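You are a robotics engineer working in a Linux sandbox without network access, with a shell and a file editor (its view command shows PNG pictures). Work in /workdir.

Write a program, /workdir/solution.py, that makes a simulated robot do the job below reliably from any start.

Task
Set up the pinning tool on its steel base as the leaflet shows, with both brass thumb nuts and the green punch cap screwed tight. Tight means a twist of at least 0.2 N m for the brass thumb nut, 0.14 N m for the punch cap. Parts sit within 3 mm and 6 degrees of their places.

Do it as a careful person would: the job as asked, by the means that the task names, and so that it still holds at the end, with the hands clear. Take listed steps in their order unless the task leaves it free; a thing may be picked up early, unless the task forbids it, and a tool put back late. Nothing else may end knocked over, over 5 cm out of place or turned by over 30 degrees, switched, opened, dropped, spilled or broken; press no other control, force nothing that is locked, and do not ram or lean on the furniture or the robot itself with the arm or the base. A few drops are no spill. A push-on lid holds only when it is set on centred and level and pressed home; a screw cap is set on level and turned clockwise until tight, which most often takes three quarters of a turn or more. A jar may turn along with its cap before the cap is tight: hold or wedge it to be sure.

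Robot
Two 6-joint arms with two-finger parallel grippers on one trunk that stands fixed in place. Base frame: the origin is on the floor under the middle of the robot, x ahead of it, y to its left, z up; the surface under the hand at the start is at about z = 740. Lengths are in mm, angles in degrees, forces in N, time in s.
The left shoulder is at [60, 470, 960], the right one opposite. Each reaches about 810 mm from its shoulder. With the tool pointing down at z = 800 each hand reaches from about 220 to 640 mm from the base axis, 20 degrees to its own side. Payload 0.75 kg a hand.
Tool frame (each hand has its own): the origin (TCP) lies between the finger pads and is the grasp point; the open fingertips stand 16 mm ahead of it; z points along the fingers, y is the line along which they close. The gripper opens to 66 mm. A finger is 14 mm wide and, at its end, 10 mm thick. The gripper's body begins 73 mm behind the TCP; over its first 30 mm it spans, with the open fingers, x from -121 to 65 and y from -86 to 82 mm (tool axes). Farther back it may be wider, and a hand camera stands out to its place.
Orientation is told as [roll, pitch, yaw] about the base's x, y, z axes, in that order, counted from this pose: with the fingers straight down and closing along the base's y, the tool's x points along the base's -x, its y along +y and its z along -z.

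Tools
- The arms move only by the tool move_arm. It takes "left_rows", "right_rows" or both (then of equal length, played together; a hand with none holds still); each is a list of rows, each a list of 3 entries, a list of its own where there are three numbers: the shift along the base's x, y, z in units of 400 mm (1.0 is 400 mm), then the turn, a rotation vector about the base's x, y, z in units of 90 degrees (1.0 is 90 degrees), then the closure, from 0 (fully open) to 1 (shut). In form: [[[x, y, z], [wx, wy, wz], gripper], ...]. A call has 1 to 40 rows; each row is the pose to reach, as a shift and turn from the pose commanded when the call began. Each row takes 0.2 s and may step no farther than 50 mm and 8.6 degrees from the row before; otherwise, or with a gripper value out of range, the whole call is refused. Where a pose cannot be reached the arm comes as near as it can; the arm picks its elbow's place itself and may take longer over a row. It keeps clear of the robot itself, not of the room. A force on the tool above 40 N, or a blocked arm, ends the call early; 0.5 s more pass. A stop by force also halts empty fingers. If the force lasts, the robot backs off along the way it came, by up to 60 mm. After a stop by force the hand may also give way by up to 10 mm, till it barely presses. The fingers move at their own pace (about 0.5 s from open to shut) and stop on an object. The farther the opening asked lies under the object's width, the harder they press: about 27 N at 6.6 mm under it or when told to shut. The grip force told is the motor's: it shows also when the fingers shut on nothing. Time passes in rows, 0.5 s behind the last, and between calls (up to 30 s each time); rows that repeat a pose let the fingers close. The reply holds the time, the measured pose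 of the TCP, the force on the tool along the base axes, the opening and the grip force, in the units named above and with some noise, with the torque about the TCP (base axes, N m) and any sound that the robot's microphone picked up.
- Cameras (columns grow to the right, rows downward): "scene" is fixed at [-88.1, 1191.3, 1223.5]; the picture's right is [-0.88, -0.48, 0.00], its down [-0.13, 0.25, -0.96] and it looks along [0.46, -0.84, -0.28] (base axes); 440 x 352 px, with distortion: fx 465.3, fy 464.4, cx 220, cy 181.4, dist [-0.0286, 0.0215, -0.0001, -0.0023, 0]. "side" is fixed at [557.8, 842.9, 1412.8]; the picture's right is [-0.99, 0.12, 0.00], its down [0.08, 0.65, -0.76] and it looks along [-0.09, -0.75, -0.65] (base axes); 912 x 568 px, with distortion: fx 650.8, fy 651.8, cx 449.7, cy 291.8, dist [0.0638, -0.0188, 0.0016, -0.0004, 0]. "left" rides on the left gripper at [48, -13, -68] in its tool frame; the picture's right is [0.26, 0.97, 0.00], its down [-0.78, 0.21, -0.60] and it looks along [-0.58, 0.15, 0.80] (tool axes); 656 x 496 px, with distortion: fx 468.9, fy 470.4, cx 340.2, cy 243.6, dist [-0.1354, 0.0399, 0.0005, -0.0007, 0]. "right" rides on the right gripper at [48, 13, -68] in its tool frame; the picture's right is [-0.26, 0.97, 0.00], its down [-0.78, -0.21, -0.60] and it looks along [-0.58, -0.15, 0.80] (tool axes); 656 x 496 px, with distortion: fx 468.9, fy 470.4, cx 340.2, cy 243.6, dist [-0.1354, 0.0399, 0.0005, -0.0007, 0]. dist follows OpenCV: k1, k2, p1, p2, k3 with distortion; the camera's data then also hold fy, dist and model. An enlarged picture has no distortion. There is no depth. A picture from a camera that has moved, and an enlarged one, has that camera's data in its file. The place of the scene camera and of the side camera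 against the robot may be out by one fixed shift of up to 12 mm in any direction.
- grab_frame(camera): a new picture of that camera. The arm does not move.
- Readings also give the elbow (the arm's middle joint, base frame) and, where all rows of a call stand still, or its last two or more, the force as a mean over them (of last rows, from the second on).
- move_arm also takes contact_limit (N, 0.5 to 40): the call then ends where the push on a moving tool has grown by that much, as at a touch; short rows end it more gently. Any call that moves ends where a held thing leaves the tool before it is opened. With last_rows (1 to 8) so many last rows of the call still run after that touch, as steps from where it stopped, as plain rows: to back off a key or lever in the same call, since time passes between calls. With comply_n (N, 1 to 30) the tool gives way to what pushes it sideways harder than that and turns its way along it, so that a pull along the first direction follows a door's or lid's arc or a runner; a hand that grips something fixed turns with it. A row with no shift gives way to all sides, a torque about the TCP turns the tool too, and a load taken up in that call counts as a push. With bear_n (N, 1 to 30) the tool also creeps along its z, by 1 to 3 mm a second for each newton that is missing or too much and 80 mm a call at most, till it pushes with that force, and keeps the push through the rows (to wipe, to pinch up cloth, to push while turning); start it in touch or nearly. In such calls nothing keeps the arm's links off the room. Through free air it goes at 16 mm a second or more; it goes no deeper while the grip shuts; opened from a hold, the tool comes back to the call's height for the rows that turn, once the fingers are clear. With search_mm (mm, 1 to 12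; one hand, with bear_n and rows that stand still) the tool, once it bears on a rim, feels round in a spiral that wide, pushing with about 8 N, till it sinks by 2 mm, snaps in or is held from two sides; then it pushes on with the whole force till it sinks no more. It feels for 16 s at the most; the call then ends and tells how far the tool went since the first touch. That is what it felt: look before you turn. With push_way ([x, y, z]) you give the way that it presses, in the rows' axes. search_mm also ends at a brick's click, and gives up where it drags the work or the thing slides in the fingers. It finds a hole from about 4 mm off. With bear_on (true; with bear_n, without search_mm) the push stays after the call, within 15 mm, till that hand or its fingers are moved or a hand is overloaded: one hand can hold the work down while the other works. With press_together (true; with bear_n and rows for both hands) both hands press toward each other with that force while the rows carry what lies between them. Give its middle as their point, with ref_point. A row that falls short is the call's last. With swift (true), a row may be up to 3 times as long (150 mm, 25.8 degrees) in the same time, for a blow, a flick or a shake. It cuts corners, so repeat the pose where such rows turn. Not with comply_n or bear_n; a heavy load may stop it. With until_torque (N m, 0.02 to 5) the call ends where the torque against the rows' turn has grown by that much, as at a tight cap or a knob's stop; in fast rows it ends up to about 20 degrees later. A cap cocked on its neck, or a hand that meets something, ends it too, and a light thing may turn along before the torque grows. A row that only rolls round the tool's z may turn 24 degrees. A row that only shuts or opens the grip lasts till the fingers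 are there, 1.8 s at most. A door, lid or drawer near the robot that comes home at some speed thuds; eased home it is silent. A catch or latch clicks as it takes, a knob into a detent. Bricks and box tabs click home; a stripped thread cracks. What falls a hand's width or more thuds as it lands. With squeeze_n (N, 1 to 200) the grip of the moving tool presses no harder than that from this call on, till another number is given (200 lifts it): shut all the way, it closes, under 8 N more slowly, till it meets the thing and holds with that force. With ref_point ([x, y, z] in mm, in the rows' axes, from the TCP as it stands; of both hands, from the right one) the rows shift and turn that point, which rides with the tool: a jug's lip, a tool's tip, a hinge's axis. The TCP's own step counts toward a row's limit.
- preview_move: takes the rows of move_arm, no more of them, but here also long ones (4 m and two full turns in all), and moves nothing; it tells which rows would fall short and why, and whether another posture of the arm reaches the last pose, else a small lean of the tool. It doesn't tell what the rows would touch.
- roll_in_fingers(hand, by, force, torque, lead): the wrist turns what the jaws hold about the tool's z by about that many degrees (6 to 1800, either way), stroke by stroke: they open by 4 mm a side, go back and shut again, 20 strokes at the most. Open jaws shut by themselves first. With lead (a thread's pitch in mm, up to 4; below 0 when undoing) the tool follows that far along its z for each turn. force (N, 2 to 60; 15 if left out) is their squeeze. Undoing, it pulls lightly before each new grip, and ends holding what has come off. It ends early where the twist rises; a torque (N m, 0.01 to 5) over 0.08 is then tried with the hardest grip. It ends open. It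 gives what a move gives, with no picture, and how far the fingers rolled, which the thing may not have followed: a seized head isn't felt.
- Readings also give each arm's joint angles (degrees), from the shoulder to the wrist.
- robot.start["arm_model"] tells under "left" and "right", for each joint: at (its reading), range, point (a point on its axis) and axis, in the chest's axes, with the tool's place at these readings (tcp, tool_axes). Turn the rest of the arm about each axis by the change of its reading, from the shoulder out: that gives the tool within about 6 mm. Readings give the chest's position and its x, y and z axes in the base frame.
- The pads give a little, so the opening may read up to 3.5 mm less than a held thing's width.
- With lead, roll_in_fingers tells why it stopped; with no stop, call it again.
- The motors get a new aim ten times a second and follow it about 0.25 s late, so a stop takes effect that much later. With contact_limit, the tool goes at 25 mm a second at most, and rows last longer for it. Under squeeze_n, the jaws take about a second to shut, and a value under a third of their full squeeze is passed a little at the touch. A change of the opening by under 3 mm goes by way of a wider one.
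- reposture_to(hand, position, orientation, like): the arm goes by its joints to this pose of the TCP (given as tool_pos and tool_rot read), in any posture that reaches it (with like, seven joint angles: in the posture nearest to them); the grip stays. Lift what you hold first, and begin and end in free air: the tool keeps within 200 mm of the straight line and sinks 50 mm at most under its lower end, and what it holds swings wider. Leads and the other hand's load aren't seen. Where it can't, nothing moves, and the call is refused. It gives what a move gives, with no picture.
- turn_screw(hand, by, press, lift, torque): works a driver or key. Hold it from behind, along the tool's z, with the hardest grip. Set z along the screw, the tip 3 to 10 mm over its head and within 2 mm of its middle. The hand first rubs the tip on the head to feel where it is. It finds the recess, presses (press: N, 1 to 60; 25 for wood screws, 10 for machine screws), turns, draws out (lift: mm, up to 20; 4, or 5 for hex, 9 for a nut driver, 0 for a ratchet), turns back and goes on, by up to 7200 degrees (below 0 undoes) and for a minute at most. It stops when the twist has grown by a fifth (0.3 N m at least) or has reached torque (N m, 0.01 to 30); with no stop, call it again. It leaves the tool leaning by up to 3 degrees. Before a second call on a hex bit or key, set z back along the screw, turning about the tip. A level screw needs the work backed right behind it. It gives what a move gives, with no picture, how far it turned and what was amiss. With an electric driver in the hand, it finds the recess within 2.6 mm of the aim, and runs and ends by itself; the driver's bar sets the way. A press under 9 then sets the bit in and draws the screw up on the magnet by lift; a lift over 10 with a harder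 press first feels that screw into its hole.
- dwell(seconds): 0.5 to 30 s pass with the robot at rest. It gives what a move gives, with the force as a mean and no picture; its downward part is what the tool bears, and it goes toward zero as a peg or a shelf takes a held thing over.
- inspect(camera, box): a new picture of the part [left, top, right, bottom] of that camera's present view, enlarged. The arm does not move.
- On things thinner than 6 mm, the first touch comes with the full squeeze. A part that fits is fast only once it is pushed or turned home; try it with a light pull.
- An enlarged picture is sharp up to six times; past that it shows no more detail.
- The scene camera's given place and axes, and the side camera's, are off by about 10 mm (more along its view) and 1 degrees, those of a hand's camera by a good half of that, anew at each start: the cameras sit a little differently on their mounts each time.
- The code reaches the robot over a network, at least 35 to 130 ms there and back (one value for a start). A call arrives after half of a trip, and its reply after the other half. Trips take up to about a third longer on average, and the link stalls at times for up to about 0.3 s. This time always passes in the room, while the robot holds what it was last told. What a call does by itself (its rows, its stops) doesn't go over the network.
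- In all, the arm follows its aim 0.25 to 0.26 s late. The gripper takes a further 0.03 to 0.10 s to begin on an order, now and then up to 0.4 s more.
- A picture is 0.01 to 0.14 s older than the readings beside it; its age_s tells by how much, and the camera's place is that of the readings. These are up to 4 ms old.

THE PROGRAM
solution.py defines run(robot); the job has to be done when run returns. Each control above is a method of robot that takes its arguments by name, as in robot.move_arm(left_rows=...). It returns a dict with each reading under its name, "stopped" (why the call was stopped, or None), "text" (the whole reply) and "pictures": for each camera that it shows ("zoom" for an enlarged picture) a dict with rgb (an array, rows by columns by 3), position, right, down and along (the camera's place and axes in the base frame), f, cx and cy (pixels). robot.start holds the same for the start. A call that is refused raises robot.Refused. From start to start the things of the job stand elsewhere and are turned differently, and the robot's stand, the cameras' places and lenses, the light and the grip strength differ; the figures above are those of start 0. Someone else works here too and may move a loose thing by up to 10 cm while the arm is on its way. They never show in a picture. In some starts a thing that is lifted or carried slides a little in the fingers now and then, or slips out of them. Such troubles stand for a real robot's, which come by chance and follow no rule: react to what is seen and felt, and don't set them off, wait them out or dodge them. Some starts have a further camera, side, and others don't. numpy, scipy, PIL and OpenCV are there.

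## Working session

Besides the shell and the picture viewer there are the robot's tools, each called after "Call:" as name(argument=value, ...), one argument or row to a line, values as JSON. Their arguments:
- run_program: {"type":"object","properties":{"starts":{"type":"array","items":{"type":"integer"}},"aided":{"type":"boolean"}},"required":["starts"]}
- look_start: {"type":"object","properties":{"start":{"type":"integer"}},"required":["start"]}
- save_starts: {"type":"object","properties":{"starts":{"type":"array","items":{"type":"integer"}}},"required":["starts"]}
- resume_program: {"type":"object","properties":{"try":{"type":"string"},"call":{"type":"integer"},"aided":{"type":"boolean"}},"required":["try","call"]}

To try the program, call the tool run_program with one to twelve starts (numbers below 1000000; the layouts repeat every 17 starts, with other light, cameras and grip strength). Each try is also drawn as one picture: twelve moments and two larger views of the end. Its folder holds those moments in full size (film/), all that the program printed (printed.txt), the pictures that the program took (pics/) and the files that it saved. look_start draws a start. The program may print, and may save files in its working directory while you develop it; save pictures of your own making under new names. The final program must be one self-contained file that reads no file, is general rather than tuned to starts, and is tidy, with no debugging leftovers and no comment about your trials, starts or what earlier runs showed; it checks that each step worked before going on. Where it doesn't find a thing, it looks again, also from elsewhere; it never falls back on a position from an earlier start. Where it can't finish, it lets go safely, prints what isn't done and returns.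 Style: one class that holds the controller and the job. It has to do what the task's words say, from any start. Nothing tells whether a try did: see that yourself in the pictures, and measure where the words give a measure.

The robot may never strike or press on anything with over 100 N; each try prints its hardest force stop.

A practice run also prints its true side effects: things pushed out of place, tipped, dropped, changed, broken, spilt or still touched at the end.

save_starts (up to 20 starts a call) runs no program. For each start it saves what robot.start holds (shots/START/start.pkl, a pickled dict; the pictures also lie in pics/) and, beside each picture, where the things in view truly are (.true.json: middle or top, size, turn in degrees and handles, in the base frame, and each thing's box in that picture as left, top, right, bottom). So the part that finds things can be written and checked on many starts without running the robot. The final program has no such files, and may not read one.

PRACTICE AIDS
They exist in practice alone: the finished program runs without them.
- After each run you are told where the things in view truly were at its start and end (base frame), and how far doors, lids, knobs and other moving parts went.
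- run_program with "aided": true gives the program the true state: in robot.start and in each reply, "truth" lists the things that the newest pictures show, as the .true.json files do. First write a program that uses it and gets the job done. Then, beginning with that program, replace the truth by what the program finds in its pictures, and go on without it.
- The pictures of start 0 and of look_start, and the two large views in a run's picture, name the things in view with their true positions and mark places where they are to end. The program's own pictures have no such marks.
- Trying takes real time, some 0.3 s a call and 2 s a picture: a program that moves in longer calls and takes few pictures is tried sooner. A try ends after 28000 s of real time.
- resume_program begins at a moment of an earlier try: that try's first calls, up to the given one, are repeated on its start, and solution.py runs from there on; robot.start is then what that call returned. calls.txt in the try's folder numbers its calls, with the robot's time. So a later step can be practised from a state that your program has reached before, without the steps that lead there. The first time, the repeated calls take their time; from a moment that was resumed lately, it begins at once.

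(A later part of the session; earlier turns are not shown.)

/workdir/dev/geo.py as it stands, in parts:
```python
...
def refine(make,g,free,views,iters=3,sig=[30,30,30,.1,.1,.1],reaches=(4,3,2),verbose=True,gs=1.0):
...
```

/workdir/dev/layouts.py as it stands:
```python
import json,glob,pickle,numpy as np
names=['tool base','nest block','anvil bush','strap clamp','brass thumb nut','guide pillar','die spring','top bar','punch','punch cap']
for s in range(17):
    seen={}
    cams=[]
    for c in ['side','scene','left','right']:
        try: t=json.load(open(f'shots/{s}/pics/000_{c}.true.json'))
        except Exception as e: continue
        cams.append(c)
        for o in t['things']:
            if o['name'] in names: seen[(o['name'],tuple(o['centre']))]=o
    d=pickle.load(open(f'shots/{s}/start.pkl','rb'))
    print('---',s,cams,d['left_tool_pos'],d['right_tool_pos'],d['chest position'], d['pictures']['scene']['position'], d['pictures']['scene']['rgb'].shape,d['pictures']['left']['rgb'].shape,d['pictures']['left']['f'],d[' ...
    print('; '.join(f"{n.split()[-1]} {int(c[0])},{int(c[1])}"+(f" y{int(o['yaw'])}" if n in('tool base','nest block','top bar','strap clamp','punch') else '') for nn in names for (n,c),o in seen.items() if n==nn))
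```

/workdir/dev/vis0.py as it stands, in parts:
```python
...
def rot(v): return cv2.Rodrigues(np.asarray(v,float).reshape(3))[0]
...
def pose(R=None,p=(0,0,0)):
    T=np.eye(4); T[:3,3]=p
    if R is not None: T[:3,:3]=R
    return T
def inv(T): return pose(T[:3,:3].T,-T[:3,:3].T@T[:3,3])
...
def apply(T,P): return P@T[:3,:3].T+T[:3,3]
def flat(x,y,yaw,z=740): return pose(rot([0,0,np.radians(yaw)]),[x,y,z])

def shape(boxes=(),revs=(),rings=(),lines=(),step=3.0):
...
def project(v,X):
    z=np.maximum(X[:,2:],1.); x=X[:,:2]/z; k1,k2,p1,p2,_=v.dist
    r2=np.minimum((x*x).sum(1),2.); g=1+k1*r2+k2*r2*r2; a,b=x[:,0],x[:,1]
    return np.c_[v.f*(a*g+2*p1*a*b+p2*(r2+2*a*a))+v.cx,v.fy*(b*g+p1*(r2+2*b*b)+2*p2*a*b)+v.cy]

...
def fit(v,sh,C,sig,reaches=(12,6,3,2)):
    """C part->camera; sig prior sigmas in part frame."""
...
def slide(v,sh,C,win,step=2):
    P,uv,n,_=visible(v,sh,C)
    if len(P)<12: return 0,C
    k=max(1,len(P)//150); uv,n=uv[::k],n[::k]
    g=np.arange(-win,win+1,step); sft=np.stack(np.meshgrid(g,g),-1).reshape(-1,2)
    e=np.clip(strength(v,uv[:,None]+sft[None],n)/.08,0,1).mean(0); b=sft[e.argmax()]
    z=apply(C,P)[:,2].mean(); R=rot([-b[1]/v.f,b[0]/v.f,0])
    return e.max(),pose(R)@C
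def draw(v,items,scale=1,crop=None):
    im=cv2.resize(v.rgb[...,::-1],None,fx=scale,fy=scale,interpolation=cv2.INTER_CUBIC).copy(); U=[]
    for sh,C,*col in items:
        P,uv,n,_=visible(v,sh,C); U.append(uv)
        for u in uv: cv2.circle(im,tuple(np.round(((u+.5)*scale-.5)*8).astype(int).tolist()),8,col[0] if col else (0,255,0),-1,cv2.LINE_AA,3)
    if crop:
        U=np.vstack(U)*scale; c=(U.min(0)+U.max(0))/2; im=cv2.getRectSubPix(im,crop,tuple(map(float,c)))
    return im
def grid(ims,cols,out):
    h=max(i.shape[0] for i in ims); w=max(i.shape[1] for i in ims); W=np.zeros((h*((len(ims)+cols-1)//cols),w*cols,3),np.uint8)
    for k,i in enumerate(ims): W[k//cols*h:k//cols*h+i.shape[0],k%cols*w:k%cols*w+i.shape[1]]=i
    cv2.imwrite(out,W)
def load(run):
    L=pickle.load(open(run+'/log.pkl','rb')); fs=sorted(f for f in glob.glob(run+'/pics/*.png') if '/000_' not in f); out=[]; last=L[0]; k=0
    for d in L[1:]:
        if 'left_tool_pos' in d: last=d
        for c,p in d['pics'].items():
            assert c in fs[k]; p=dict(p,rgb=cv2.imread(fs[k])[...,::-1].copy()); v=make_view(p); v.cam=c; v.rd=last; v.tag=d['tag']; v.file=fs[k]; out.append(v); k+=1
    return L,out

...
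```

```bash
cd /workdir; cat dev/geo.py dev/t8.py dev/t5.py; python3 dev/layouts.py; cat solution.py; ls runs/004_start9/pics | head -80
```

```text
from vis0 import *
def refine(make,g,free,views,iters=3,sig=[30,30,30,.1,.1,.1],reaches=(4,3,2),verbose=True,gs=1.0):
    # views: list of [v,C]
    for it in range(iters):
        sh=make(g); shs=[]
        for k in free:
            for e in (.01,-.01):
                s2=make({**g,k:g[k]+e})
                if s2.rows.shape==sh.rows.shape and s2.cones.shape==sh.cones.shape: break
            shs.append((s2,e))
        H=np.eye(len(free))/gs**2; b=np.zeros(len(free)); sc=[]
        for vc in views:
            v,C=vc[:2]; f=fit(v,sh,C,sig,reaches)
            if f is None: continue
            vc[1]=C=f.C; sc.append(f.score); eye=inv(C)[:3,3]
            P=outline(sh,eye,f.keep)[0]; J=jac(v,C,P,f.nrm); r=f.meas-(project(v,apply(C,P))*f.nrm).sum(1)
            G=np.stack([((outline(s2,eye,f.keep)[0]-P)/e*J[:,:3]).sum(1) for s2,e in shs],1)
            w=f.w; A=(J.T*w)@J+np.diag(1/np.array(sig)**2); B=(J.T*w)@G
            H+=(G.T*w)@G-B.T@np.linalg.solve(A,B); b+=G.T@(w*r)-B.T@np.linalg.solve(A,J.T@(w*r))
        d=np.linalg.solve(H,b)
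        for k,x in zip(free,d): g[k]+=x
    if verbose: print('score',np.round(np.mean(sc),3),len(sc),{k:round(float(g[k]),2) for k in free})
    return g
import sys; sys.path.insert(0,'dev')
from vis0 import *
import kin
from lib0 import rpy
np.set_printoptions(precision=1,suppress=True,linewidth=170)
L,V=load('runs/005_start9'); B=flat(449.75,125.8,-86.22); sh=base_shape()
off=np.array([-0.85,-0.1,0.24,2.06,-0.64,-1.46])
Z=[]
for v in V:
    if v.tag=='fingers': continue
    best=max((slide(v,sh,inv(v.T)@B@flat(0,0,a,0),60,3) for a in(-2,0,2)),key=lambda r:r[0])
    f=fit(v,sh,best[1],[15,15,15,.03,.03,.03],(14,8,4,3,2))
    q=kin.ik('left',np.array(v.rd['left_tool_pos']),rpy(v.rd['left_tool_rot'])); p,R=kin.fk('left',q+off)
    v.Ct=f.C@inv(B)@pose(R,p); print(v.cam,round(f.score,2)); Z.append(v)
# visual hull by dark pixels
xs=np.arange(-140,80,2.);ys=np.arange(-100,100,2.);zs=np.arange(-215,24,2.)
G=np.stack(np.meshgrid(xs,ys,zs,indexing='ij'),-1).reshape(-1,3); cnt=np.zeros(len(G))
for v in Z:
    im=cv2.GaussianBlur(v.rgb,(0,0),.8).astype(float); dark=((im.max(2)<(80 if v.cam=='zoom' else 100))&(im[...,0]>.8*im[...,2]))
    dark=cv2.dilate(dark.astype(np.uint8),np.ones((3,3)))
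    uv=np.round(project(v,apply(v.Ct,G))).astype(int); H,W=dark.shape; ins=(uv[:,0]>=0)&(uv[:,0]<W)&(uv[:,1]>=0)&(uv[:,1]<H)
    cnt[ins]+=dark[uv[ins,1],uv[ins,0]]==0
occ=(cnt<=1).reshape(len(xs),len(ys),len(zs))
ims=[]
for ax,(a,b) in ((1,(xs,zs)),(0,(ys,zs)),(2,(xs,ys))):
    o=occ if ax!=2 else occ[:,:,zs>-110]
    m=np.clip(o.sum(ax)*25,0,200).T.astype(np.uint8); im=cv2.cvtColor(cv2.resize(255-m,None,fx=6,fy=6,interpolation=0),cv2.COLOR_GRAY2BGR)
    for t in range(-200,200,20):
        x=int((t-a[0]+1)*3); y=int((t-b[0]+1)*3); cv2.line(im,(x,0),(x,2000),(0,0,255) if t==0 else (255,180,180)); cv2.line(im,(0,y),(2000,y),(0,0,255) if t==0 else (255,180,180)); cv2.putText(im,str(t),(x+1,10),0,.35,(0,0,200)); cv2.putText(im,str(t),(0,y-2),0,.35,(0,0,200))
    ims.append(im)
grid(ims,3,'v/a.png')
F=[v for v in V if v.tag=='fingers']; print([v.rd['left_width'] for v in F])
grid([(255*(v.rgb[...,::-1]/255.)**.55).astype(np.uint8) for v in F],3,'v/b.png')
import sys; sys.path.insert(0,'dev')
from vis0 import *
import kin
from lib0 import rpy
from scipy.optimize import least_squares
np.set_printoptions(precision=2,suppress=True,linewidth=170)
out=pickle.load(open('dev/basefit.pkl','rb'))
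def grav(q):
    p,R,O,A=kin.frames('left',q)
    cs=[(O[1]+O[2])/2,O[2]+(O[3]-O[2])*.55,O[3]+R[:,2]*90-R[:,0]*12]; ms=[0.8,1.1,1.0]
    tq=np.zeros(6)
    for j in range(6):
        for c,m,first in zip(cs,ms,(1,2,5)):
            if j<=first: tq[j]+=A[j]@np.cross((c-O[j])/1000,[0,0,-9.8*m])
    return tq
a=np.array([-.577,.1526,.8023]); a/=np.linalg.norm(a); r_=np.array([.2558,.9667,0]); r_-=a*(a@r_); r_/=np.linalg.norm(r_)
M=pose(np.c_[r_,np.cross(a,r_),a],[47.5,-12.6,-67.9])
for s in (9,10):
    D=[o for o in out if o[3]==s]; B0=pickle.load(open(f'dev/basefit{s}.pkl','rb'))[0]
    TT=[o[0]@inv(M) for o in D]
    Q=np.array([kin.ik('left',T[:3,3],T[:3,:3]) for T in TT]); S=np.sign(np.diff(Q,axis=0,prepend=Q[:1]))
    print('pic-vs-reading',np.array([untwist(inv(pose(rpy(o[2]['left_tool_rot']),o[2]['left_tool_pos']))@T)*[1,1,1,57,57,57] for o,T in zip(D,TT)]).std(0))
    G=[grav(q) for q in Q]
    def pred(x,i):
        q=Q[i]+x[:6]+np.r_[0,x[15:20]*G[i][1:]]+x[20:26]*S[i]+x[26:32]*(Q[i]-Q.mean(0))/57+x[32:38]*np.sign(G[i])
        p,R=kin.fk('left',q)
        return pose(R,p)@M@twist(np.r_[x[6:9],np.radians(x[9:12])]), B0@flat(x[12],x[13],x[14],0)
    def res(x,raw=False):
        o=[]
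        for i,d in enumerate(D):
            Tc,B=pred(x,i); f=d[1]
            e=untwist(inv(f.C)@inv(Tc)@B)
            if raw: o.append(np.r_[e[:3],np.degrees(e[3:])]); continue
            o+=list(e/np.r_[.3,.3,.5,[np.radians(.15)]*3])
        if raw: return np.array(o)
        return np.r_[o,x/prior]
    z=1e-3
    for name,ex in (('off',[z]*23),('grav',[1]*5+[z]*18),('back',[z]*5+[.5]*6+[z]*12),('gain',[z]*11+[1]*6+[z]*6),('sgn',[z]*17+[1]*6),('all',[1]*5+[.5]*6+[1]*12)):
        prior=np.r_[[3]*6,[5]*3,[1]*3,.3,.3,.3,ex]
        r=least_squares(res,np.zeros(38),x_scale=prior); e=res(r.x,True)
        print(s,name,r.x[:12],r.x[15:][np.array(ex)>z],'\n      rms',e.std(0),round(r.cost))
--- 0 ['side', 'scene', 'left', 'right'] [381.2, 169.2, 986.2] [382.8, -163.5, 982.1] [0.0, -0.0, 960.0] [ -88.1 1191.3 1223.5] (352, 440, 3) (496, 656, 3) 468.9 [-0.1354  0.0399  0.0005 -0.0007  0.    ]
base 476,100 y-90; block 460,-108 y-151; bush 400,46; clamp 554,-101 y108; clamp 393,-20 y-4; nut 718,356; nut 398,235; pillar 626,368; pillar 626,252; spring 725,444; spring 449,222; bar 628,-72 y-92; punch 608,67 y46; cap 456,315
--- 1 ['side', 'scene', 'left', 'right'] [325.1, 138.8, 1057.2] [262.1, -121.7, 1078.4] [-0.1, -0.1, 959.9] [ 104.   892.9 1119.5] (352, 440, 3) (496, 656, 3) 468.9 [-0.1354  0.0399  0.0005 -0.0007  0.    ]
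base 455,145 y-62; block 423,-67 y103; bush 615,342; clamp 317,182 y86; clamp 450,-186 y-51; nut 386,368; nut 496,-24; pillar 576,418; pillar 576,302; spring 590,233; spring 479,421; bar 568,-119 y-90; punch 466,296 y-58; cap 320,386
--- 2 ['side', 'scene', 'left', 'right'] [346.4, 65.5, 991.1] [467.5, -314.2, 979.2] [-0.2, -0.1, 960.1] [  76.7 -744.2 1192.3] (352, 440, 3) (496, 656, 3) 468.9 [-0.1354  0.0399  0.0005 -0.0007  0.    ]
base 426,0 y-90; block 355,-211 y99; bush 342,-13; clamp 371,-322 y94; clamp 486,-341 y81; nut 596,48; nut 397,264; pillar 576,268; pillar 576,152; spring 350,269; spring 506,200; bar 495,-200 y94; punch 329,88 y-71; cap 522,-44
--- 3 ['side', 'scene', 'left', 'right'] [312.5, 166.7, 1050.7] [332.1, -118.5, 1000.1] [-0.0, 0.0, 960.0] [ 174.8 -713.1 1166.8] (352, 440, 3) (496, 656, 3) 468.9 [-0.1354  0.0399  0.0005 -0.0007  0.    ]
base 412,84 y176; block 313,-189 y111; bush 438,431; clamp 282,-7 y-93; clamp 434,-81 y-135; nut 282,267; nut 339,208; pillar 476,368; pillar 476,252; spring 411,279; spring 276,128; bar 467,-193 y16; punch 319,357 y-1; cap 631,400
--- 4 ['side', 'scene', 'left', 'right'] [368.7, 196.8, 1022.4] [365.9, -201.3, 1013.8] [0.0, 0.2, 960.0] [  34.7  777.1 1244.1] (352, 440, 3) (496, 656, 3) 468.9 [-0.1354  0.0399  0.0005 -0.0007  0.    ]
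base 361,10 y170; block 333,-172 y-60; bush 346,326; clamp 611,-182 y-71; clamp 508,-118 y-12; nut 508,178; nut 293,196; pillar 526,368; pillar 526,252; spring 562,258; spring 411,427; bar 515,60 y-74; punch 397,175 y29; cap 713,358
--- 5 ['side', 'scene', 'left', 'right'] [319.4, 152.5, 1054.0] [330.3, -123.7, 1046.5] [-0.1, 0.2, 960.0] [ 137.1  999.9 1184.6] (352, 440, 3) (496, 656, 3) 468.9 [-0.1354  0.0399  0.0005 -0.0007  0.    ]
base 427,35 y-101; block 565,26 y-144; bush 483,354; clamp 473,-107 y-38; clamp 330,145 y95; nut 331,299; nut 433,236; pillar 576,418; pillar 576,302; spring 509,239; spring 443,496; bar 621,-167 y-158; punch 376,212 y160; cap 388,354
--- 6 ['side', 'scene', 'left', 'right'] [326.8, 261.3, 1068.0] [347.7, -52.1, 1020.8] [0.1, -0.2, 960.1] [-198.8 -428.  1259.1] (352, 440, 3) (496, 656, 3) 468.9 [-0.1354  0.0399  0.0005 -0.0007  0.    ]
base 383,181 y-92; block 415,9 y71; bush 266,223; clamp 526,-175 y-92; clamp 338,36 y92; nut 428,463; nut 399,342; pillar 526,418; pillar 526,302; spring 344,333; spring 536,486; bar 515,-5 y102; punch 314,412 y145; cap 460,347
--- 7 ['side', 'scene', 'left', 'right'] [329.0, 714.2, 1064.6] [322.2, -144.0, 1001.5] [-0.1, 0.1, 960.0] [  58.5 -646.6 1138.1] (352, 440, 3) (496, 656, 3) 468.9 [-0.1354  0.0399  0.0005 -0.0007  0.    ]
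base 511,83 y-92; block 518,-252 y-45; bush 420,181; clamp 396,-73 y-39; clamp 421,-201 y-77; nut 635,-37; nut 493,218; pillar 626,318; pillar 626,202; spring 540,289; spring 548,217; bar 551,-148 y174; punch 768,359 y-121; cap 610,27
--- 8 ['side', 'scene', 'left', 'right'] [372.5, 189.0, 1023.3] [329.9, -123.3, 991.6] [0.0, -0.0, 959.9] [   34.7 -1055.8  1135.3] (352, 440, 3) (496, 656, 3) 468.9 [-0.1354  0.0399  0.0005 -0.0007  0.    ]
base 386,78 y-18; block 339,-87 y57; bush 379,206; clamp 526,61 y-180; clamp 380,-189 y-124; nut 307,195; nut 438,226; pillar 526,368; pillar 526,252; spring 410,345; spring 463,336; bar 496,-184 y-108; punch 337,337 y-82; cap 378,268
--- 9 ['side', 'scene', 'left', 'right'] [361.7, 210.0, 1047.2] [345.2, -68.3, 1001.4] [-0.0, -0.1, 959.8] [ 214.6 -676.  1231.4] (352, 440, 3) (496, 656, 3) 468.9 [-0.1354  0.0399  0.0005 -0.0007  0.    ]
base 450,126 y-86; block 398,-57 y90; bush 347,191; clamp 384,-242 y8; clamp 362,40 y-88; nut 561,127; nut 422,339; pillar 576,368; pillar 576,252; spring 461,295; spring 417,279; bar 550,-72 y-179; punch 533,428 y-92; cap 325,-28
--- 10 ['side', 'scene', 'left', 'right'] [264.6, 118.3, 1078.1] [318.8, -152.8, 1040.7] [0.1, -0.1, 960.0] [ 254.1 -717.  1200.2] (352, 440, 3) (496, 656, 3) 468.9 [-0.1354  0.0399  0.0005 -0.0007  0.    ]
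base 367,96 y-100; block 437,-180 y-75; bush 515,262; clamp 357,-240 y-116; clamp 391,-85 y-1; nut 541,106; nut 488,203; pillar 576,318; pillar 576,202; spring 520,393; spring 466,131; bar 532,-42 y84; punch 454,273 y90; cap 343,347
--- 11 ['side', 'scene', 'left', 'right'] [332.8, 119.2, 983.8] [368.8, -194.3, 1016.6] [-0.0, -0.1, 960.0] [  75.2 -719.  1139.2] (352, 440, 3) (496, 656, 3) 468.9 [-0.1354  0.0399  0.0005 -0.0007  0.    ]
base 385,136 y-78; block 413,-121 y-125; bush 359,293; clamp 357,-13 y48; clamp 440,-2 y-150; nut 591,398; nut 659,-141; pillar 526,368; pillar 526,252; spring 293,310; spring 432,416; bar 568,-237 y6; punch 277,161 y-27; cap 428,350
--- 12 ['side', 'scene', 'left', 'right'] [357.4, 217.4, 1051.7] [331.4, -121.7, 1028.0] [-0.1, 0.1, 959.8] [-204.4 -420.7 1152.6] (352, 440, 3) (496, 656, 3) 468.9 [-0.1354  0.0399  0.0005 -0.0007  0.    ]
base 376,272 y169; block 302,80 y79; bush 399,513; clamp 405,-173 y146; clamp 558,-137 y10; nut 405,103; nut 413,-93; pillar 526,418; pillar 526,302; spring 446,446; spring 412,45; bar 504,-3 y82; punch 424,392 y95; cap 372,172
--- 13 ['side', 'scene', 'left', 'right'] [270.6, 103.2, 1074.0] [353.3, -222.5, 1070.9] [-0.0, 0.1, 960.0] [ 194.5 -772.  1149.3] (352, 440, 3) (496, 656, 3) 468.9 [-0.1354  0.0399  0.0005 -0.0007  0.    ]
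base 406,29 y-94; block 342,-271 y147; bush 548,-20; clamp 381,-123 y-112; clamp 622,-238 y-7; nut 303,34; nut 368,188; pillar 526,268; pillar 526,152; spring 462,174; spring 554,37; bar 504,-184 y101; punch 374,259 y-170; cap 454,260
--- 14 ['side', 'scene', 'left', 'right'] [285.7, 44.7, 1079.0] [406.8, -359.4, 1032.1] [0.1, -0.1, 960.0] [ 130.4  773.4 1159.5] (352, 440, 3) (496, 656, 3) 468.9 [-0.1354  0.0399  0.0005 -0.0007  0.    ]
base 433,-40 y-100; block 584,-3 y-8; bush 493,101; clamp 335,-191 y-93; clamp 408,-228 y109; nut 542,71; nut 596,-86; pillar 576,268; pillar 576,152; spring 430,287; spring 358,97; bar 583,-295 y103; punch 378,183 y97; cap 477,182
--- 15 ['side', 'scene', 'left', 'right'] [326.5, 136.4, 1023.6] [328.2, -130.3, 1050.2] [-0.1, 0.0, 959.9] [  86.1 -795.3 1158.9] (352, 440, 3) (496, 656, 3) 468.9 [-0.1354  0.0399  0.0005 -0.0007  0.    ]
base 327,57 y88; block 343,-188 y-148; bush 619,322; clamp 500,-2 y157; clamp 489,-99 y-152; nut 446,64; nut 390,198; pillar 526,268; pillar 526,152; spring 370,308; spring 586,238; bar 549,-292 y-2; punch 555,68 y96; cap 444,220
--- 16 ['side', 'scene', 'left', 'right'] [260.7, 127.8, 1074.8] [267.7, -109.9, 1073.0] [-0.1, 0.1, 960.0] [   1.5 1194.1 1342. ] (352, 440, 3) (496, 656, 3) 468.9 [-0.1354  0.0399  0.0005 -0.0007  0.    ]
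base 379,28 y-83; block 329,-197 y84; bush 526,444; clamp 476,161 y-110; clamp 397,-127 y-119; nut 441,397; nut 491,47; pillar 526,368; pillar 526,252; spring 389,175; spring 547,116; bar 280,37 y95; punch 557,179 y-16; cap 324,320
import sys,time; sys.path.insert(0,'/workdir/dev')
from lib0 import *
import kin
def run(robot):
    b=Bot(robot); h='left'
    b.go('right',[330,-350,1000],tool(0))
    P=np.array([400,330,930.])
    side=robot.start['pictures']['side']
    def zoom(p,s=125):
        v=p-side['position']; u=np.array([v@side['right'],v@side['down']])/(v@side['along'])*side['f']+[side['cx'],side['cy']]
        b.call('inspect',camera='side',box=[int(max(0,u[0]-s*1.5)),int(max(0,u[1]-s)),int(u[0]+s*1.5),int(u[1]+s)])
    b.go(h,[430,300,930],tool(0))
    b.tag='fingers'
    for g in (0,.25,.5,.75,1,0):
        b.go(h,b.cmd[h][0],g=g,hold=3); b.call('grab_frame',camera=h)
    b.tag='body'
    b.go(h,[470,230,900],tool(0))
    for yaw in (15,-30,-75,-120,-165):
        b.go(h,b.cmd[h][0],tool(yaw),hold=1); zoom(b.pose(h)[0]+[0,0,70],130)
    b.go(h,[330,200,930],tool(-80)); b.go(h,[330,200,930],tool(0))
    # right camera looks at the left gripper
    b.go(h,[400,60,900],tool(0))
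    R=rv([0,0,90])@tool(0,40)
    b.go('right',[370,-230,1000],tool(30)); b.go('right',[385,-150,985],R,hold=1)
    b.tag='cross'
    for yaw in (45,0,-45,-90,-135,-180):
        b.go(h,b.cmd[h][0],tool(yaw),hold=1); b.call('grab_frame',camera='right'); b.show(h); b.show('right')
    b.save()
000_left.json
000_left.png
000_right.json
000_right.png
000_scene.json
000_scene.png
000_side.json
000_side.png
004_left.json
004_left.png
005_zoom.json
005_zoom.png
010_left.json
010_left.png
011_zoom.json
011_zoom.png
017_right.json
017_right.png
018_zoom.json
018_zoom.png
023_right.json
023_right.png
024_zoom.json
024_zoom.png
030_left.json
030_left.png
031_zoom.json
031_zoom.png
036_left.json
036_left.png
037_zoom.json
037_zoom.png
043_right.json
043_right.png
044_zoom.json
044_zoom.png
049_right.json
049_right.png
050_zoom.json
050_zoom.png
056_left.json
056_left.png
057_zoom.json
057_zoom.png
062_left.json
062_left.png
063_zoom.json
063_zoom.png
069_left.json
069_left.png
070_zoom.json
070_zoom.png
075_left.json
075_left.png
076_zoom.json
076_zoom.png
082_right.json
082_right.png
083_zoom.json
083_zoom.png
088_right.json
088_right.png
089_zoom.json
089_zoom.png
095_left.json
095_left.png
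096_zoom.json
096_zoom.png
101_left.json
101_left.png
102_zoom.json
102_zoom.png
108_left.json
108_left.png
109_zoom.json
109_zoom.png
114_left.json
114_left.png
115_zoom.json
115_zoom.png
```

View /workdir/start0/pics/000_side.png

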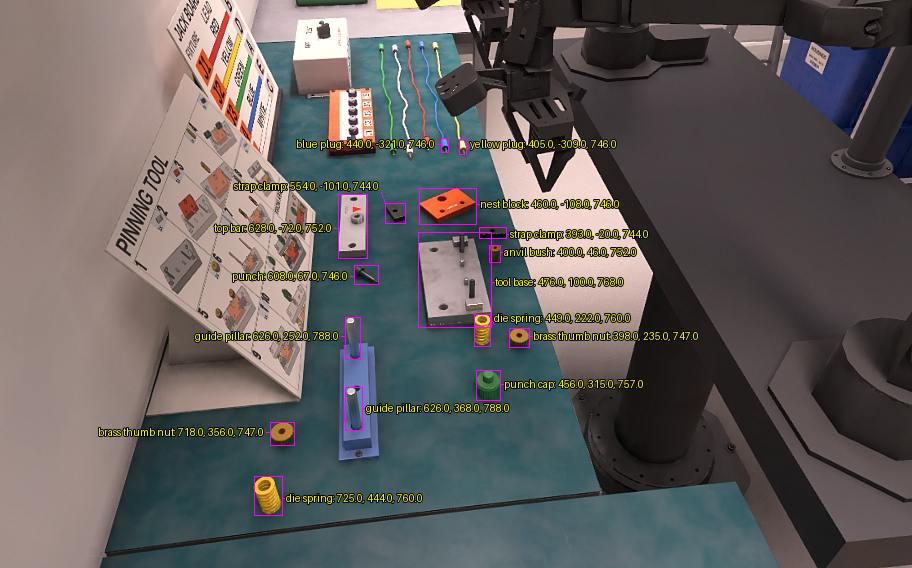

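```bash
cd /workdir; cat dev/mont.py; python3 dev/mont.py v/a.png 6 300 runs/004_start9/pics/*zoom.png; cat dev/t6.py dev/t7.py; python3 - <<'E'
import pickle
L=pickle.load(open('runs/004_start9/log.pkl','rb'))
for d in L:
    if d['pics']: print(d['n'],d['name'],d['tag'],{c:(round(p['f']),p['position'].round().tolist() if hasattr(p['position'],'round') else p['position']) for c,p in d['pics'].items()})
for t in L[0].get('truth',[]): print(t)
E
```

```text
import sys
from PIL import Image, ImageDraw
# mont.py out cols width files...
out=sys.argv[1]; cols=int(sys.argv[2]); w=int(sys.argv[3]); fs=sys.argv[4:]
ims=[Image.open(f).convert('RGB') for f in fs]
ims=[i.resize((w,int(i.size[1]*w/i.size[0])),Image.LANCZOS) for i in ims]
h=max(i.size[1] for i in ims)
W=Image.new('RGB',(w*cols,h*((len(ims)+cols-1)//cols)))
for j,i in enumerate(ims):
    ImageDraw.Draw(i).text((3,3),fs[j].split('/')[-1],fill=(255,255,0))
    W.paste(i,((j%cols)*w,(j//cols)*h))
W.save(out)
import sys; sys.path.insert(0,'dev')
from vis0 import *
from lib0 import rpy
np.set_printoptions(precision=4,suppress=True,linewidth=170)
ims=[]
for h in ('left','right'):
    Ms=[]
    for s in range(17):
        d=pickle.load(open(f'shots/{s}/start.pkl','rb')); v=make_view(d['pictures'][h])
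        M=inv(pose(rpy(d[h+'_tool_rot']),d[h+'_tool_pos']))@v.T; Ms.append(M)
        if h=='left' and s<12: ims.append(cv2.resize((255*(v.rgb[...,::-1]/255.)**.6).astype(np.uint8),None,fx=.7,fy=.7,interpolation=cv2.INTER_AREA))
    print(np.mean(Ms,0)[:3],np.std(Ms,0)[:3])
grid(ims,4,'v/a.png')
import json,glob,pickle,numpy as np
names=['tool base','nest block','anvil bush','strap clamp','brass thumb nut','guide pillar','die spring','top bar','punch','punch cap']
oth={}
def add(T):
    P=[o['centre'] for o in T if o['name']=='guide pillar']
    if len({tuple(p) for p in P})<2: return
    r=np.mean(np.unique(P,axis=0),0)
    for o in T:
        if o['name'] not in names: oth.setdefault(o['name'],set()).add((tuple(np.array(o['centre'])-[r[0],r[1],0]),str(o.get('size')),o.get('yaw'),o.get('tilt')))
for s in range(17): add(sum([json.load(open(f))['things'] for f in glob.glob(f'shots/{s}/pics/*.true.json')],[]))
for f in glob.glob('runs/*/log.pkl'):
    add(sum([d.get('truth',[]) for d in pickle.load(open(f,'rb'))],[]))
for k,v in oth.items(): print(k,[([float(a) for a in x[0]],)+x[1:] for x in list(v)[:2]],len(v))
0 start  {'scene': (461, [215.0, -676.0, 1231.0]), 'right': (469, [298.0, -55.0, 1070.0]), 'left': (469, [315.0, 196.0, 1116.0]), 'side': (732, [208.0, 785.0, 1369.0])}
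4 grab_frame tool base {'left': (469, [425.0, 107.0, 977.0])}
5 inspect tool base {'zoom': (557, [425.0, 107.0, 977.0])}
9 grab_frame tool base {'left': (469, [407.0, 245.0, 944.0])}
10 inspect tool base {'zoom': (557, [407.0, 245.0, 944.0])}
15 grab_frame nest block {'right': (469, [368.0, -43.0, 948.0])}
16 inspect nest block {'zoom': (958, [368.0, -43.0, 948.0])}
20 grab_frame nest block {'right': (469, [358.0, -168.0, 916.0])}
21 inspect nest block {'zoom': (959, [358.0, -168.0, 916.0])}
26 grab_frame anvil bush {'left': (469, [336.0, 172.0, 956.0])}
27 inspect anvil bush {'zoom': (1984, [336.0, 172.0, 956.0])}
31 grab_frame anvil bush {'left': (469, [307.0, 301.0, 919.0])}
32 inspect anvil bush {'zoom': (1979, [307.0, 301.0, 919.0])}
37 grab_frame strap clamp {'right': (469, [374.0, -224.0, 949.0])}
38 inspect strap clamp {'zoom': (1476, [374.0, -224.0, 949.0])}
42 grab_frame strap clamp {'right': (469, [345.0, -353.0, 913.0])}
43 inspect strap clamp {'zoom': (1465, [345.0, -353.0, 913.0])}
48 grab_frame guide pillar {'left': (469, [541.0, 353.0, 1013.0])}
49 inspect guide pillar {'zoom': (1055, [542.0, 353.0, 1013.0])}
53 grab_frame guide pillar {'left': (469, [531.0, 495.0, 965.0])}
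54 inspect guide pillar {'zoom': (1056, [531.0, 495.0, 965.0])}
59 grab_frame die spring {'left': (469, [450.0, 275.0, 961.0])}
60 inspect die spring {'zoom': (1556, [450.0, 275.0, 961.0])}
64 grab_frame die spring {'left': (469, [420.0, 405.0, 927.0])}
65 inspect die spring {'zoom': (1550, [420.0, 405.0, 927.0])}
70 grab_frame top bar {'right': (469, [441.0, -68.0, 942.0])}
71 inspect top bar {'zoom': (592, [441.0, -68.0, 942.0])}
75 grab_frame top bar {'right': (469, [506.0, -190.0, 930.0])}
76 inspect top bar {'zoom': (593, [506.0, -190.0, 930.0])}
81 grab_frame punch {'left': (469, [521.0, 410.0, 947.0])}
82 inspect punch {'zoom': (1477, [521.0, 410.0, 947.0])}
86 grab_frame punch {'left': (469, [494.0, 538.0, 910.0])}
87 inspect punch {'zoom': (1472, [494.0, 538.0, 910.0])}
92 grab_frame brass thumb nut {'left': (469, [412.0, 322.0, 950.0])}
93 inspect brass thumb nut {'zoom': (1859, [412.0, 322.0, 950.0])}
97 grab_frame brass thumb nut {'left': (469, [382.0, 449.0, 914.0])}
98 inspect brass thumb nut {'zoom': (1854, [382.0, 449.0, 913.0])}
103 grab_frame punch cap {'right': (469, [315.0, -12.0, 959.0])}
104 inspect punch cap {'zoom': (1669, [315.0, -12.0, 959.0])}
108 grab_frame punch cap {'right': (469, [284.0, -139.0, 925.0])}
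109 inspect punch cap {'zoom': (1658, [284.0, -139.0, 925.0])}
{'name': 'tool base', 'centre': [450.0, 126.0, 768.0], 'size': [176.0, 92.0, 56.0], 'yaw': -86.0, 'tilt': 0, 'foot_top_z': [740.0, 796.0]}
{'name': 'nest block', 'centre': [398.0, -57.0, 746.0], 'size': [84.0, 58.0, 12.0], 'yaw': 90.0, 'tilt': 0, 'foot_top_z': [740.0, 752.0]}
{'name': 'anvil bush', 'centre': [347.0, 191.0, 752.0], 'size': [16.0, 16.0, 24.0], 'yaw': 128.0, 'tilt': 0, 'foot_top_z': [740.0, 764.0]}
{'name': 'strap clamp', 'centre': [384.0, -242.0, 744.0], 'size': [44.0, 20.0, 9.0], 'yaw': 8.0, 'tilt': 0, 'foot_top_z': [740.0, 749.0]}
{'name': 'guide pillar', 'centre': [576.0, 368.0, 788.0], 'size': [12.0, 12.0, 85.0], 'yaw': -90.0, 'tilt': 0, 'foot_top_z': [746.0, 831.0]}
{'name': 'die spring', 'centre': [461.0, 295.0, 760.0], 'size': [22.0, 21.0, 40.0], 'yaw': -178.0, 'tilt': 0, 'foot_top_z': [740.0, 780.0]}
{'name': 'strap clamp', 'centre': [362.0, 40.0, 744.0], 'size': [44.0, 20.0, 9.0], 'yaw': -88.0, 'tilt': 0, 'foot_top_z': [740.0, 749.0]}
{'name': 'guide pillar', 'centre': [576.0, 252.0, 788.0], 'size': [12.0, 12.0, 85.0], 'yaw': -90.0, 'tilt': 0, 'foot_top_z': [746.0, 831.0]}
{'name': 'die spring', 'centre': [417.0, 279.0, 760.0], 'size': [22.0, 21.0, 40.0], 'yaw': 107.0, 'tilt': 0, 'foot_top_z': [740.0, 780.0]}
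{'name': 'top bar', 'centre': [550.0, -72.0, 752.0], 'size': [164.0, 44.0, 24.0], 'yaw': -179.0, 'tilt': 0, 'foot_top_z': [740.0, 764.0]}
{'name': 'punch', 'centre': [533.0, 428.0, 746.0], 'size': [15.0, 15.0, 44.0], 'yaw': -92.0, 'tilt': 82, 'foot_top_z': [735.0, 756.0]}
{'name': 'brass thumb nut', 'centre': [561.0, 127.0, 747.0], 'size': [28.0, 28.0, 15.0], 'yaw': -102.0, 'tilt': 0, 'foot_top_z': [740.0, 755.0]}
{'name': 'brass thumb nut', 'centre': [422.0, 339.0, 747.0], 'size': [28.0, 28.0, 15.0], 'yaw': -85.0, 'tilt': 0, 'foot_top_z': [740.0, 755.0]}
{'name': 'punch cap', 'centre': [325.0, -28.0, 757.0], 'size': [32.0, 32.0, 35.0], 'yaw': 126.0, 'tilt': 0, 'foot_top_z': [740.0, 775.0]}
{'name': 'yellow plug', 'centre': [355.0, -309.0, 746.0], 'size': [12.0, 12.0, 52.0], 'yaw': 0.0, 'tilt': 90, 'foot_top_z': [739.0, 753.0]}
{'name': 'blue plug', 'centre': [390.0, -321.0, 746.0], 'size': [12.0, 12.0, 52.0], 'yaw': 0.0, 'tilt': 90, 'foot_top_z': [739.0, 753.0]}
```

View /workdir/v/a.png

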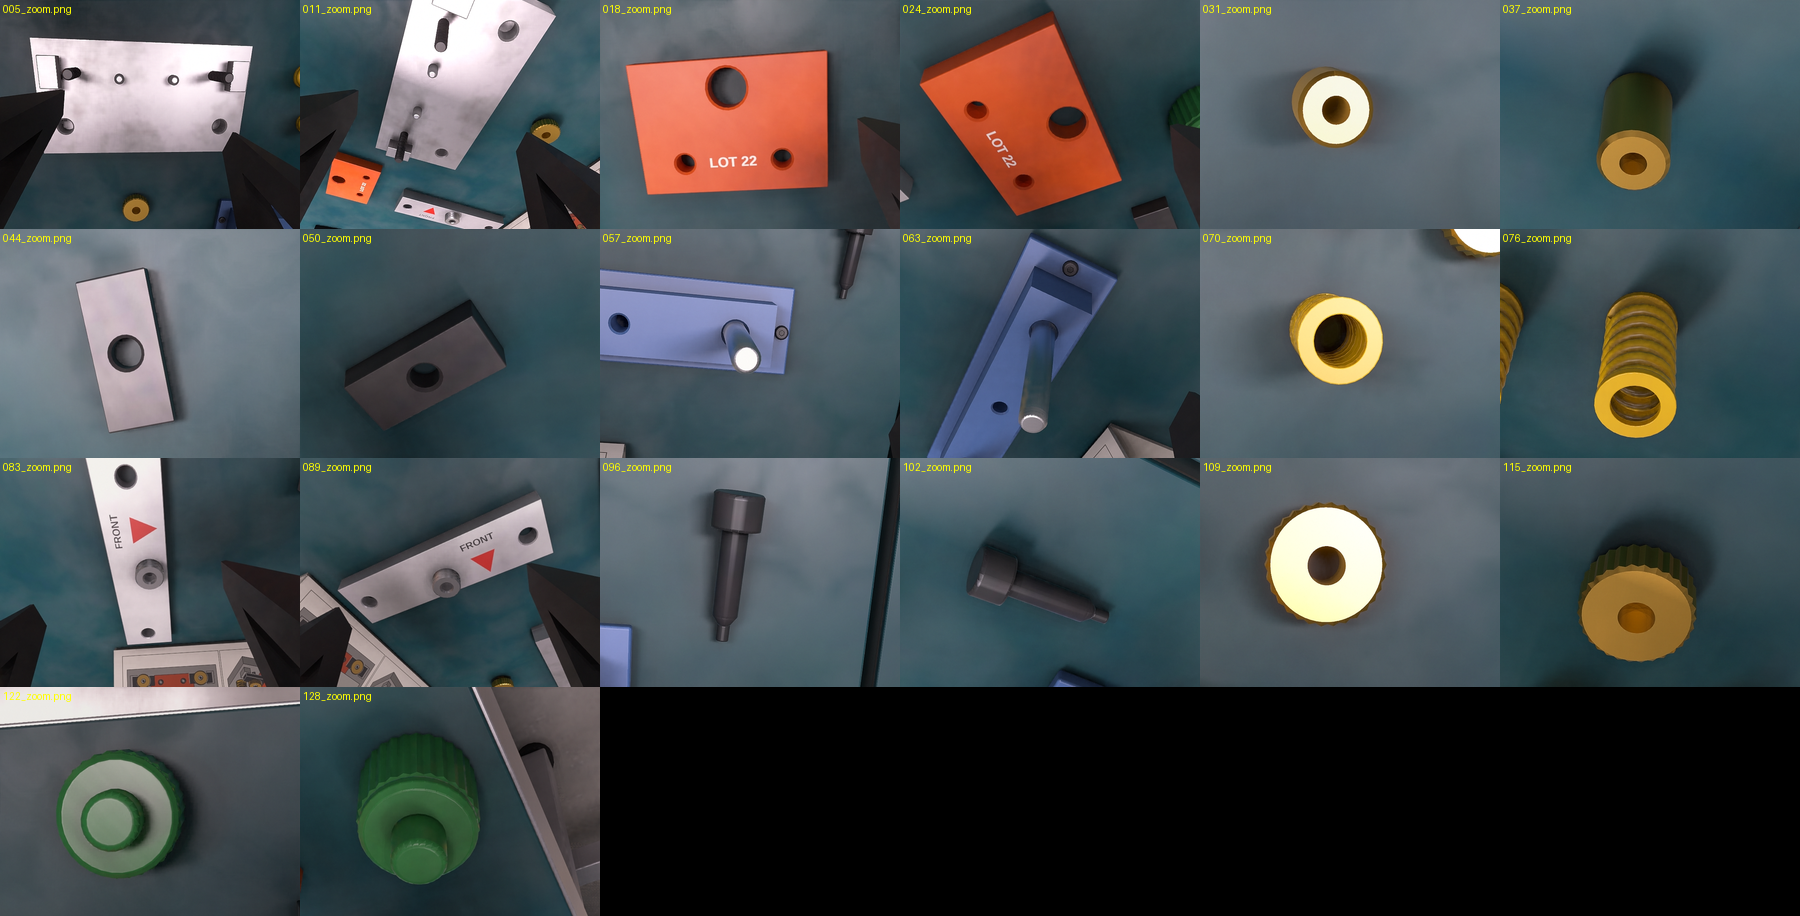

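```bash
cd /workdir; cat > dev/t9.py <<'E'
import sys; sys.path.insert(0,'dev')
from vis0 import *
from geo import refine
import kin
np.set_printoptions(precision=2,suppress=True,linewidth=170)
L,V=load('runs/004_start9')
truth={}
for d in L:
    for t in d.get('truth',[]): truth.setdefault(t['name'],{})[tuple(t['centre'])]=t
def mk(name):
    def f(g):
        g=NS(**g)
        if name=='nest block': return shape([(0,0,84,58,0,12)],[],[(s*g.x,g.y,g.r,12,1) for s in(-1,1)]+[(0,g.Y,g.R,12,1)],step=1.5)
        if name=='strap clamp': return shape([(0,0,44,20,0,9)],[],[(0,0,g.r,9,1)],step=1)
        if name=='anvil bush': return shape([],[(0,0,[(g.r0,0),(8,g.c0),(8,g.z1),(g.r1,24)])],[(0,0,g.r,24,1)],step=.7)
        if name=='die spring': return shape([],[(0,0,[(g.R,0),(g.R,40)])],[(0,0,g.r,40,1)],step=1)
        if name=='guide pillar': return shape([],[(0,0,[(6,20),(6,g.z1),(g.r1,85)])],[],step=1)
        if name=='brass thumb nut': return shape([],[(0,0,[(g.R,g.z0),(g.R,g.z1),(g.r1,15)])],[(0,0,g.r,15,1)],step=1)
        if name=='punch cap': return shape([],[(0,0,[(g.R,0),(g.R,g.z1),(g.r1,g.z2),(g.k,g.z2+.01),(g.k,g.z3),(g.k1,35)])],[],step=1)
        if name=='punch': return shape([],[(0,0,[(g.t,0),(g.t,g.z0),(g.s,g.z1),(g.s,g.z2),(g.h,g.z2+.01),(g.h,44)])],[],step=.8)
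        if name=='top bar': return shape([(0,0,164,44,0,14)],[(0,g.y,[(g.R,14),(g.R,g.z1),(g.r1,24)])],[(s*g.x,0,g.r,14,1) for s in(-1,1)]+[(0,g.y,g.rb,24,1)],step=1.5)
    return f
G={'nest block':dict(x=22,y=-15,r=5,Y=17,R=9.3),'strap clamp':dict(r=5.5),'anvil bush':dict(r0=6.8,c0=1.2,z1=22.8,r1=6.8,r=3),'die spring':dict(R=10.7,r=6.6),'guide pillar':dict(z1=83.5,r1=4.5),
 'brass thumb nut':dict(R=13.6,z0=4,z1=14,r1=13,r=4.2),'punch cap':dict(R=15.7,z1=24,r1=14,z2=25.5,k=7.5,z3=34,k1=6.3),'punch':dict(t=2,z0=4.5,s=4,z1=8,z2=34,h=7.5),'top bar':dict(y=-8,R=10,z1=23,r1=9,x=68,r=7,rb=4.5)}
ims=[]
for name,g in G.items():
    vs=[v for v in V if v.tag==name and v.cam=='zoom']; sh=mk(name)(g); views=[]
    for v in vs:
        c=min(truth[name].values(),key=lambda t:np.linalg.norm(project(v,apply(inv(v.T),np.array([t['centre']],float)))[0]-[330,250]))
        T=flat(c['centre'][0],c['centre'][1],c['yaw'],c['foot_top_z'][0])
        cands=[T]
        if name=='punch': cands=[flat(c['centre'][0],c['centre'][1],c['yaw']+a,744.8)@pose(rot([0,np.radians(82),0]))@pose(p=[0,0,-22]) for a in(0,90,180,270)]
        best=max((slide(v,sh,inv(v.T)@T@flat(0,0,a,0)@pose(p=[0,0,0]),150,3) for T in cands for a in(-3,0,3)),key=lambda r:r[0])
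        f=fit(v,sh,best[1],[10,10,10,.04,.04,.06],(20,14,8,4,3,2)); views.append([v,f.C])
    print(name,end=' ')
    g=refine(mk(name),dict(g),list(g),views,sig=[10,10,10,.02,.02,.05],reaches=(6,4,3))
    for v,C in views: ims.append(cv2.resize(draw(v,[(mk(name)(g),C)],1,(480,480)),None,fx=.8,fy=.8,interpolation=cv2.INTER_AREA))
grid(ims,5,'v/a.png')
E
python3 dev/t9.py
```

```text
nest block score 0.918 2 {'x': 22.07, 'y': -15.1, 'r': 5.18, 'Y': 17.03, 'R': 9.22}
strap clamp score 0.863 2 {'r': 5.41}
anvil bush score 0.935 2 {'r0': 6.8, 'c0': 0.86, 'z1': 22.89, 'r1': 7.03, 'r': 2.98}
die spring score 0.797 2 {'R': 10.89, 'r': 6.75}
guide pillar score 0.763 2 {'z1': 83.61, 'r1': 4.41}
brass thumb nut score 0.65 2 {'R': 13.79, 'z0': 3.94, 'z1': 13.91, 'r1': 13.03, 'r': 4.45}
punch cap score 0.453 2 {'R': 15.52, 'z1': 23.87, 'r1': 13.91, 'z2': 25.43, 'k': 7.41, 'z3': 34.14, 'k1': 6.19}
punch score 0.67 2 {'t': 1.97, 'z0': 4.89, 's': 3.89, 'z1': 7.82, 'z2': 33.9, 'h': 7.37}
top bar score 0.797 2 {'y': -8.13, 'R': 9.97, 'z1': 24.05, 'r1': 10.0, 'x': 68.26, 'r': 7.0, 'rb': 5.34}
```

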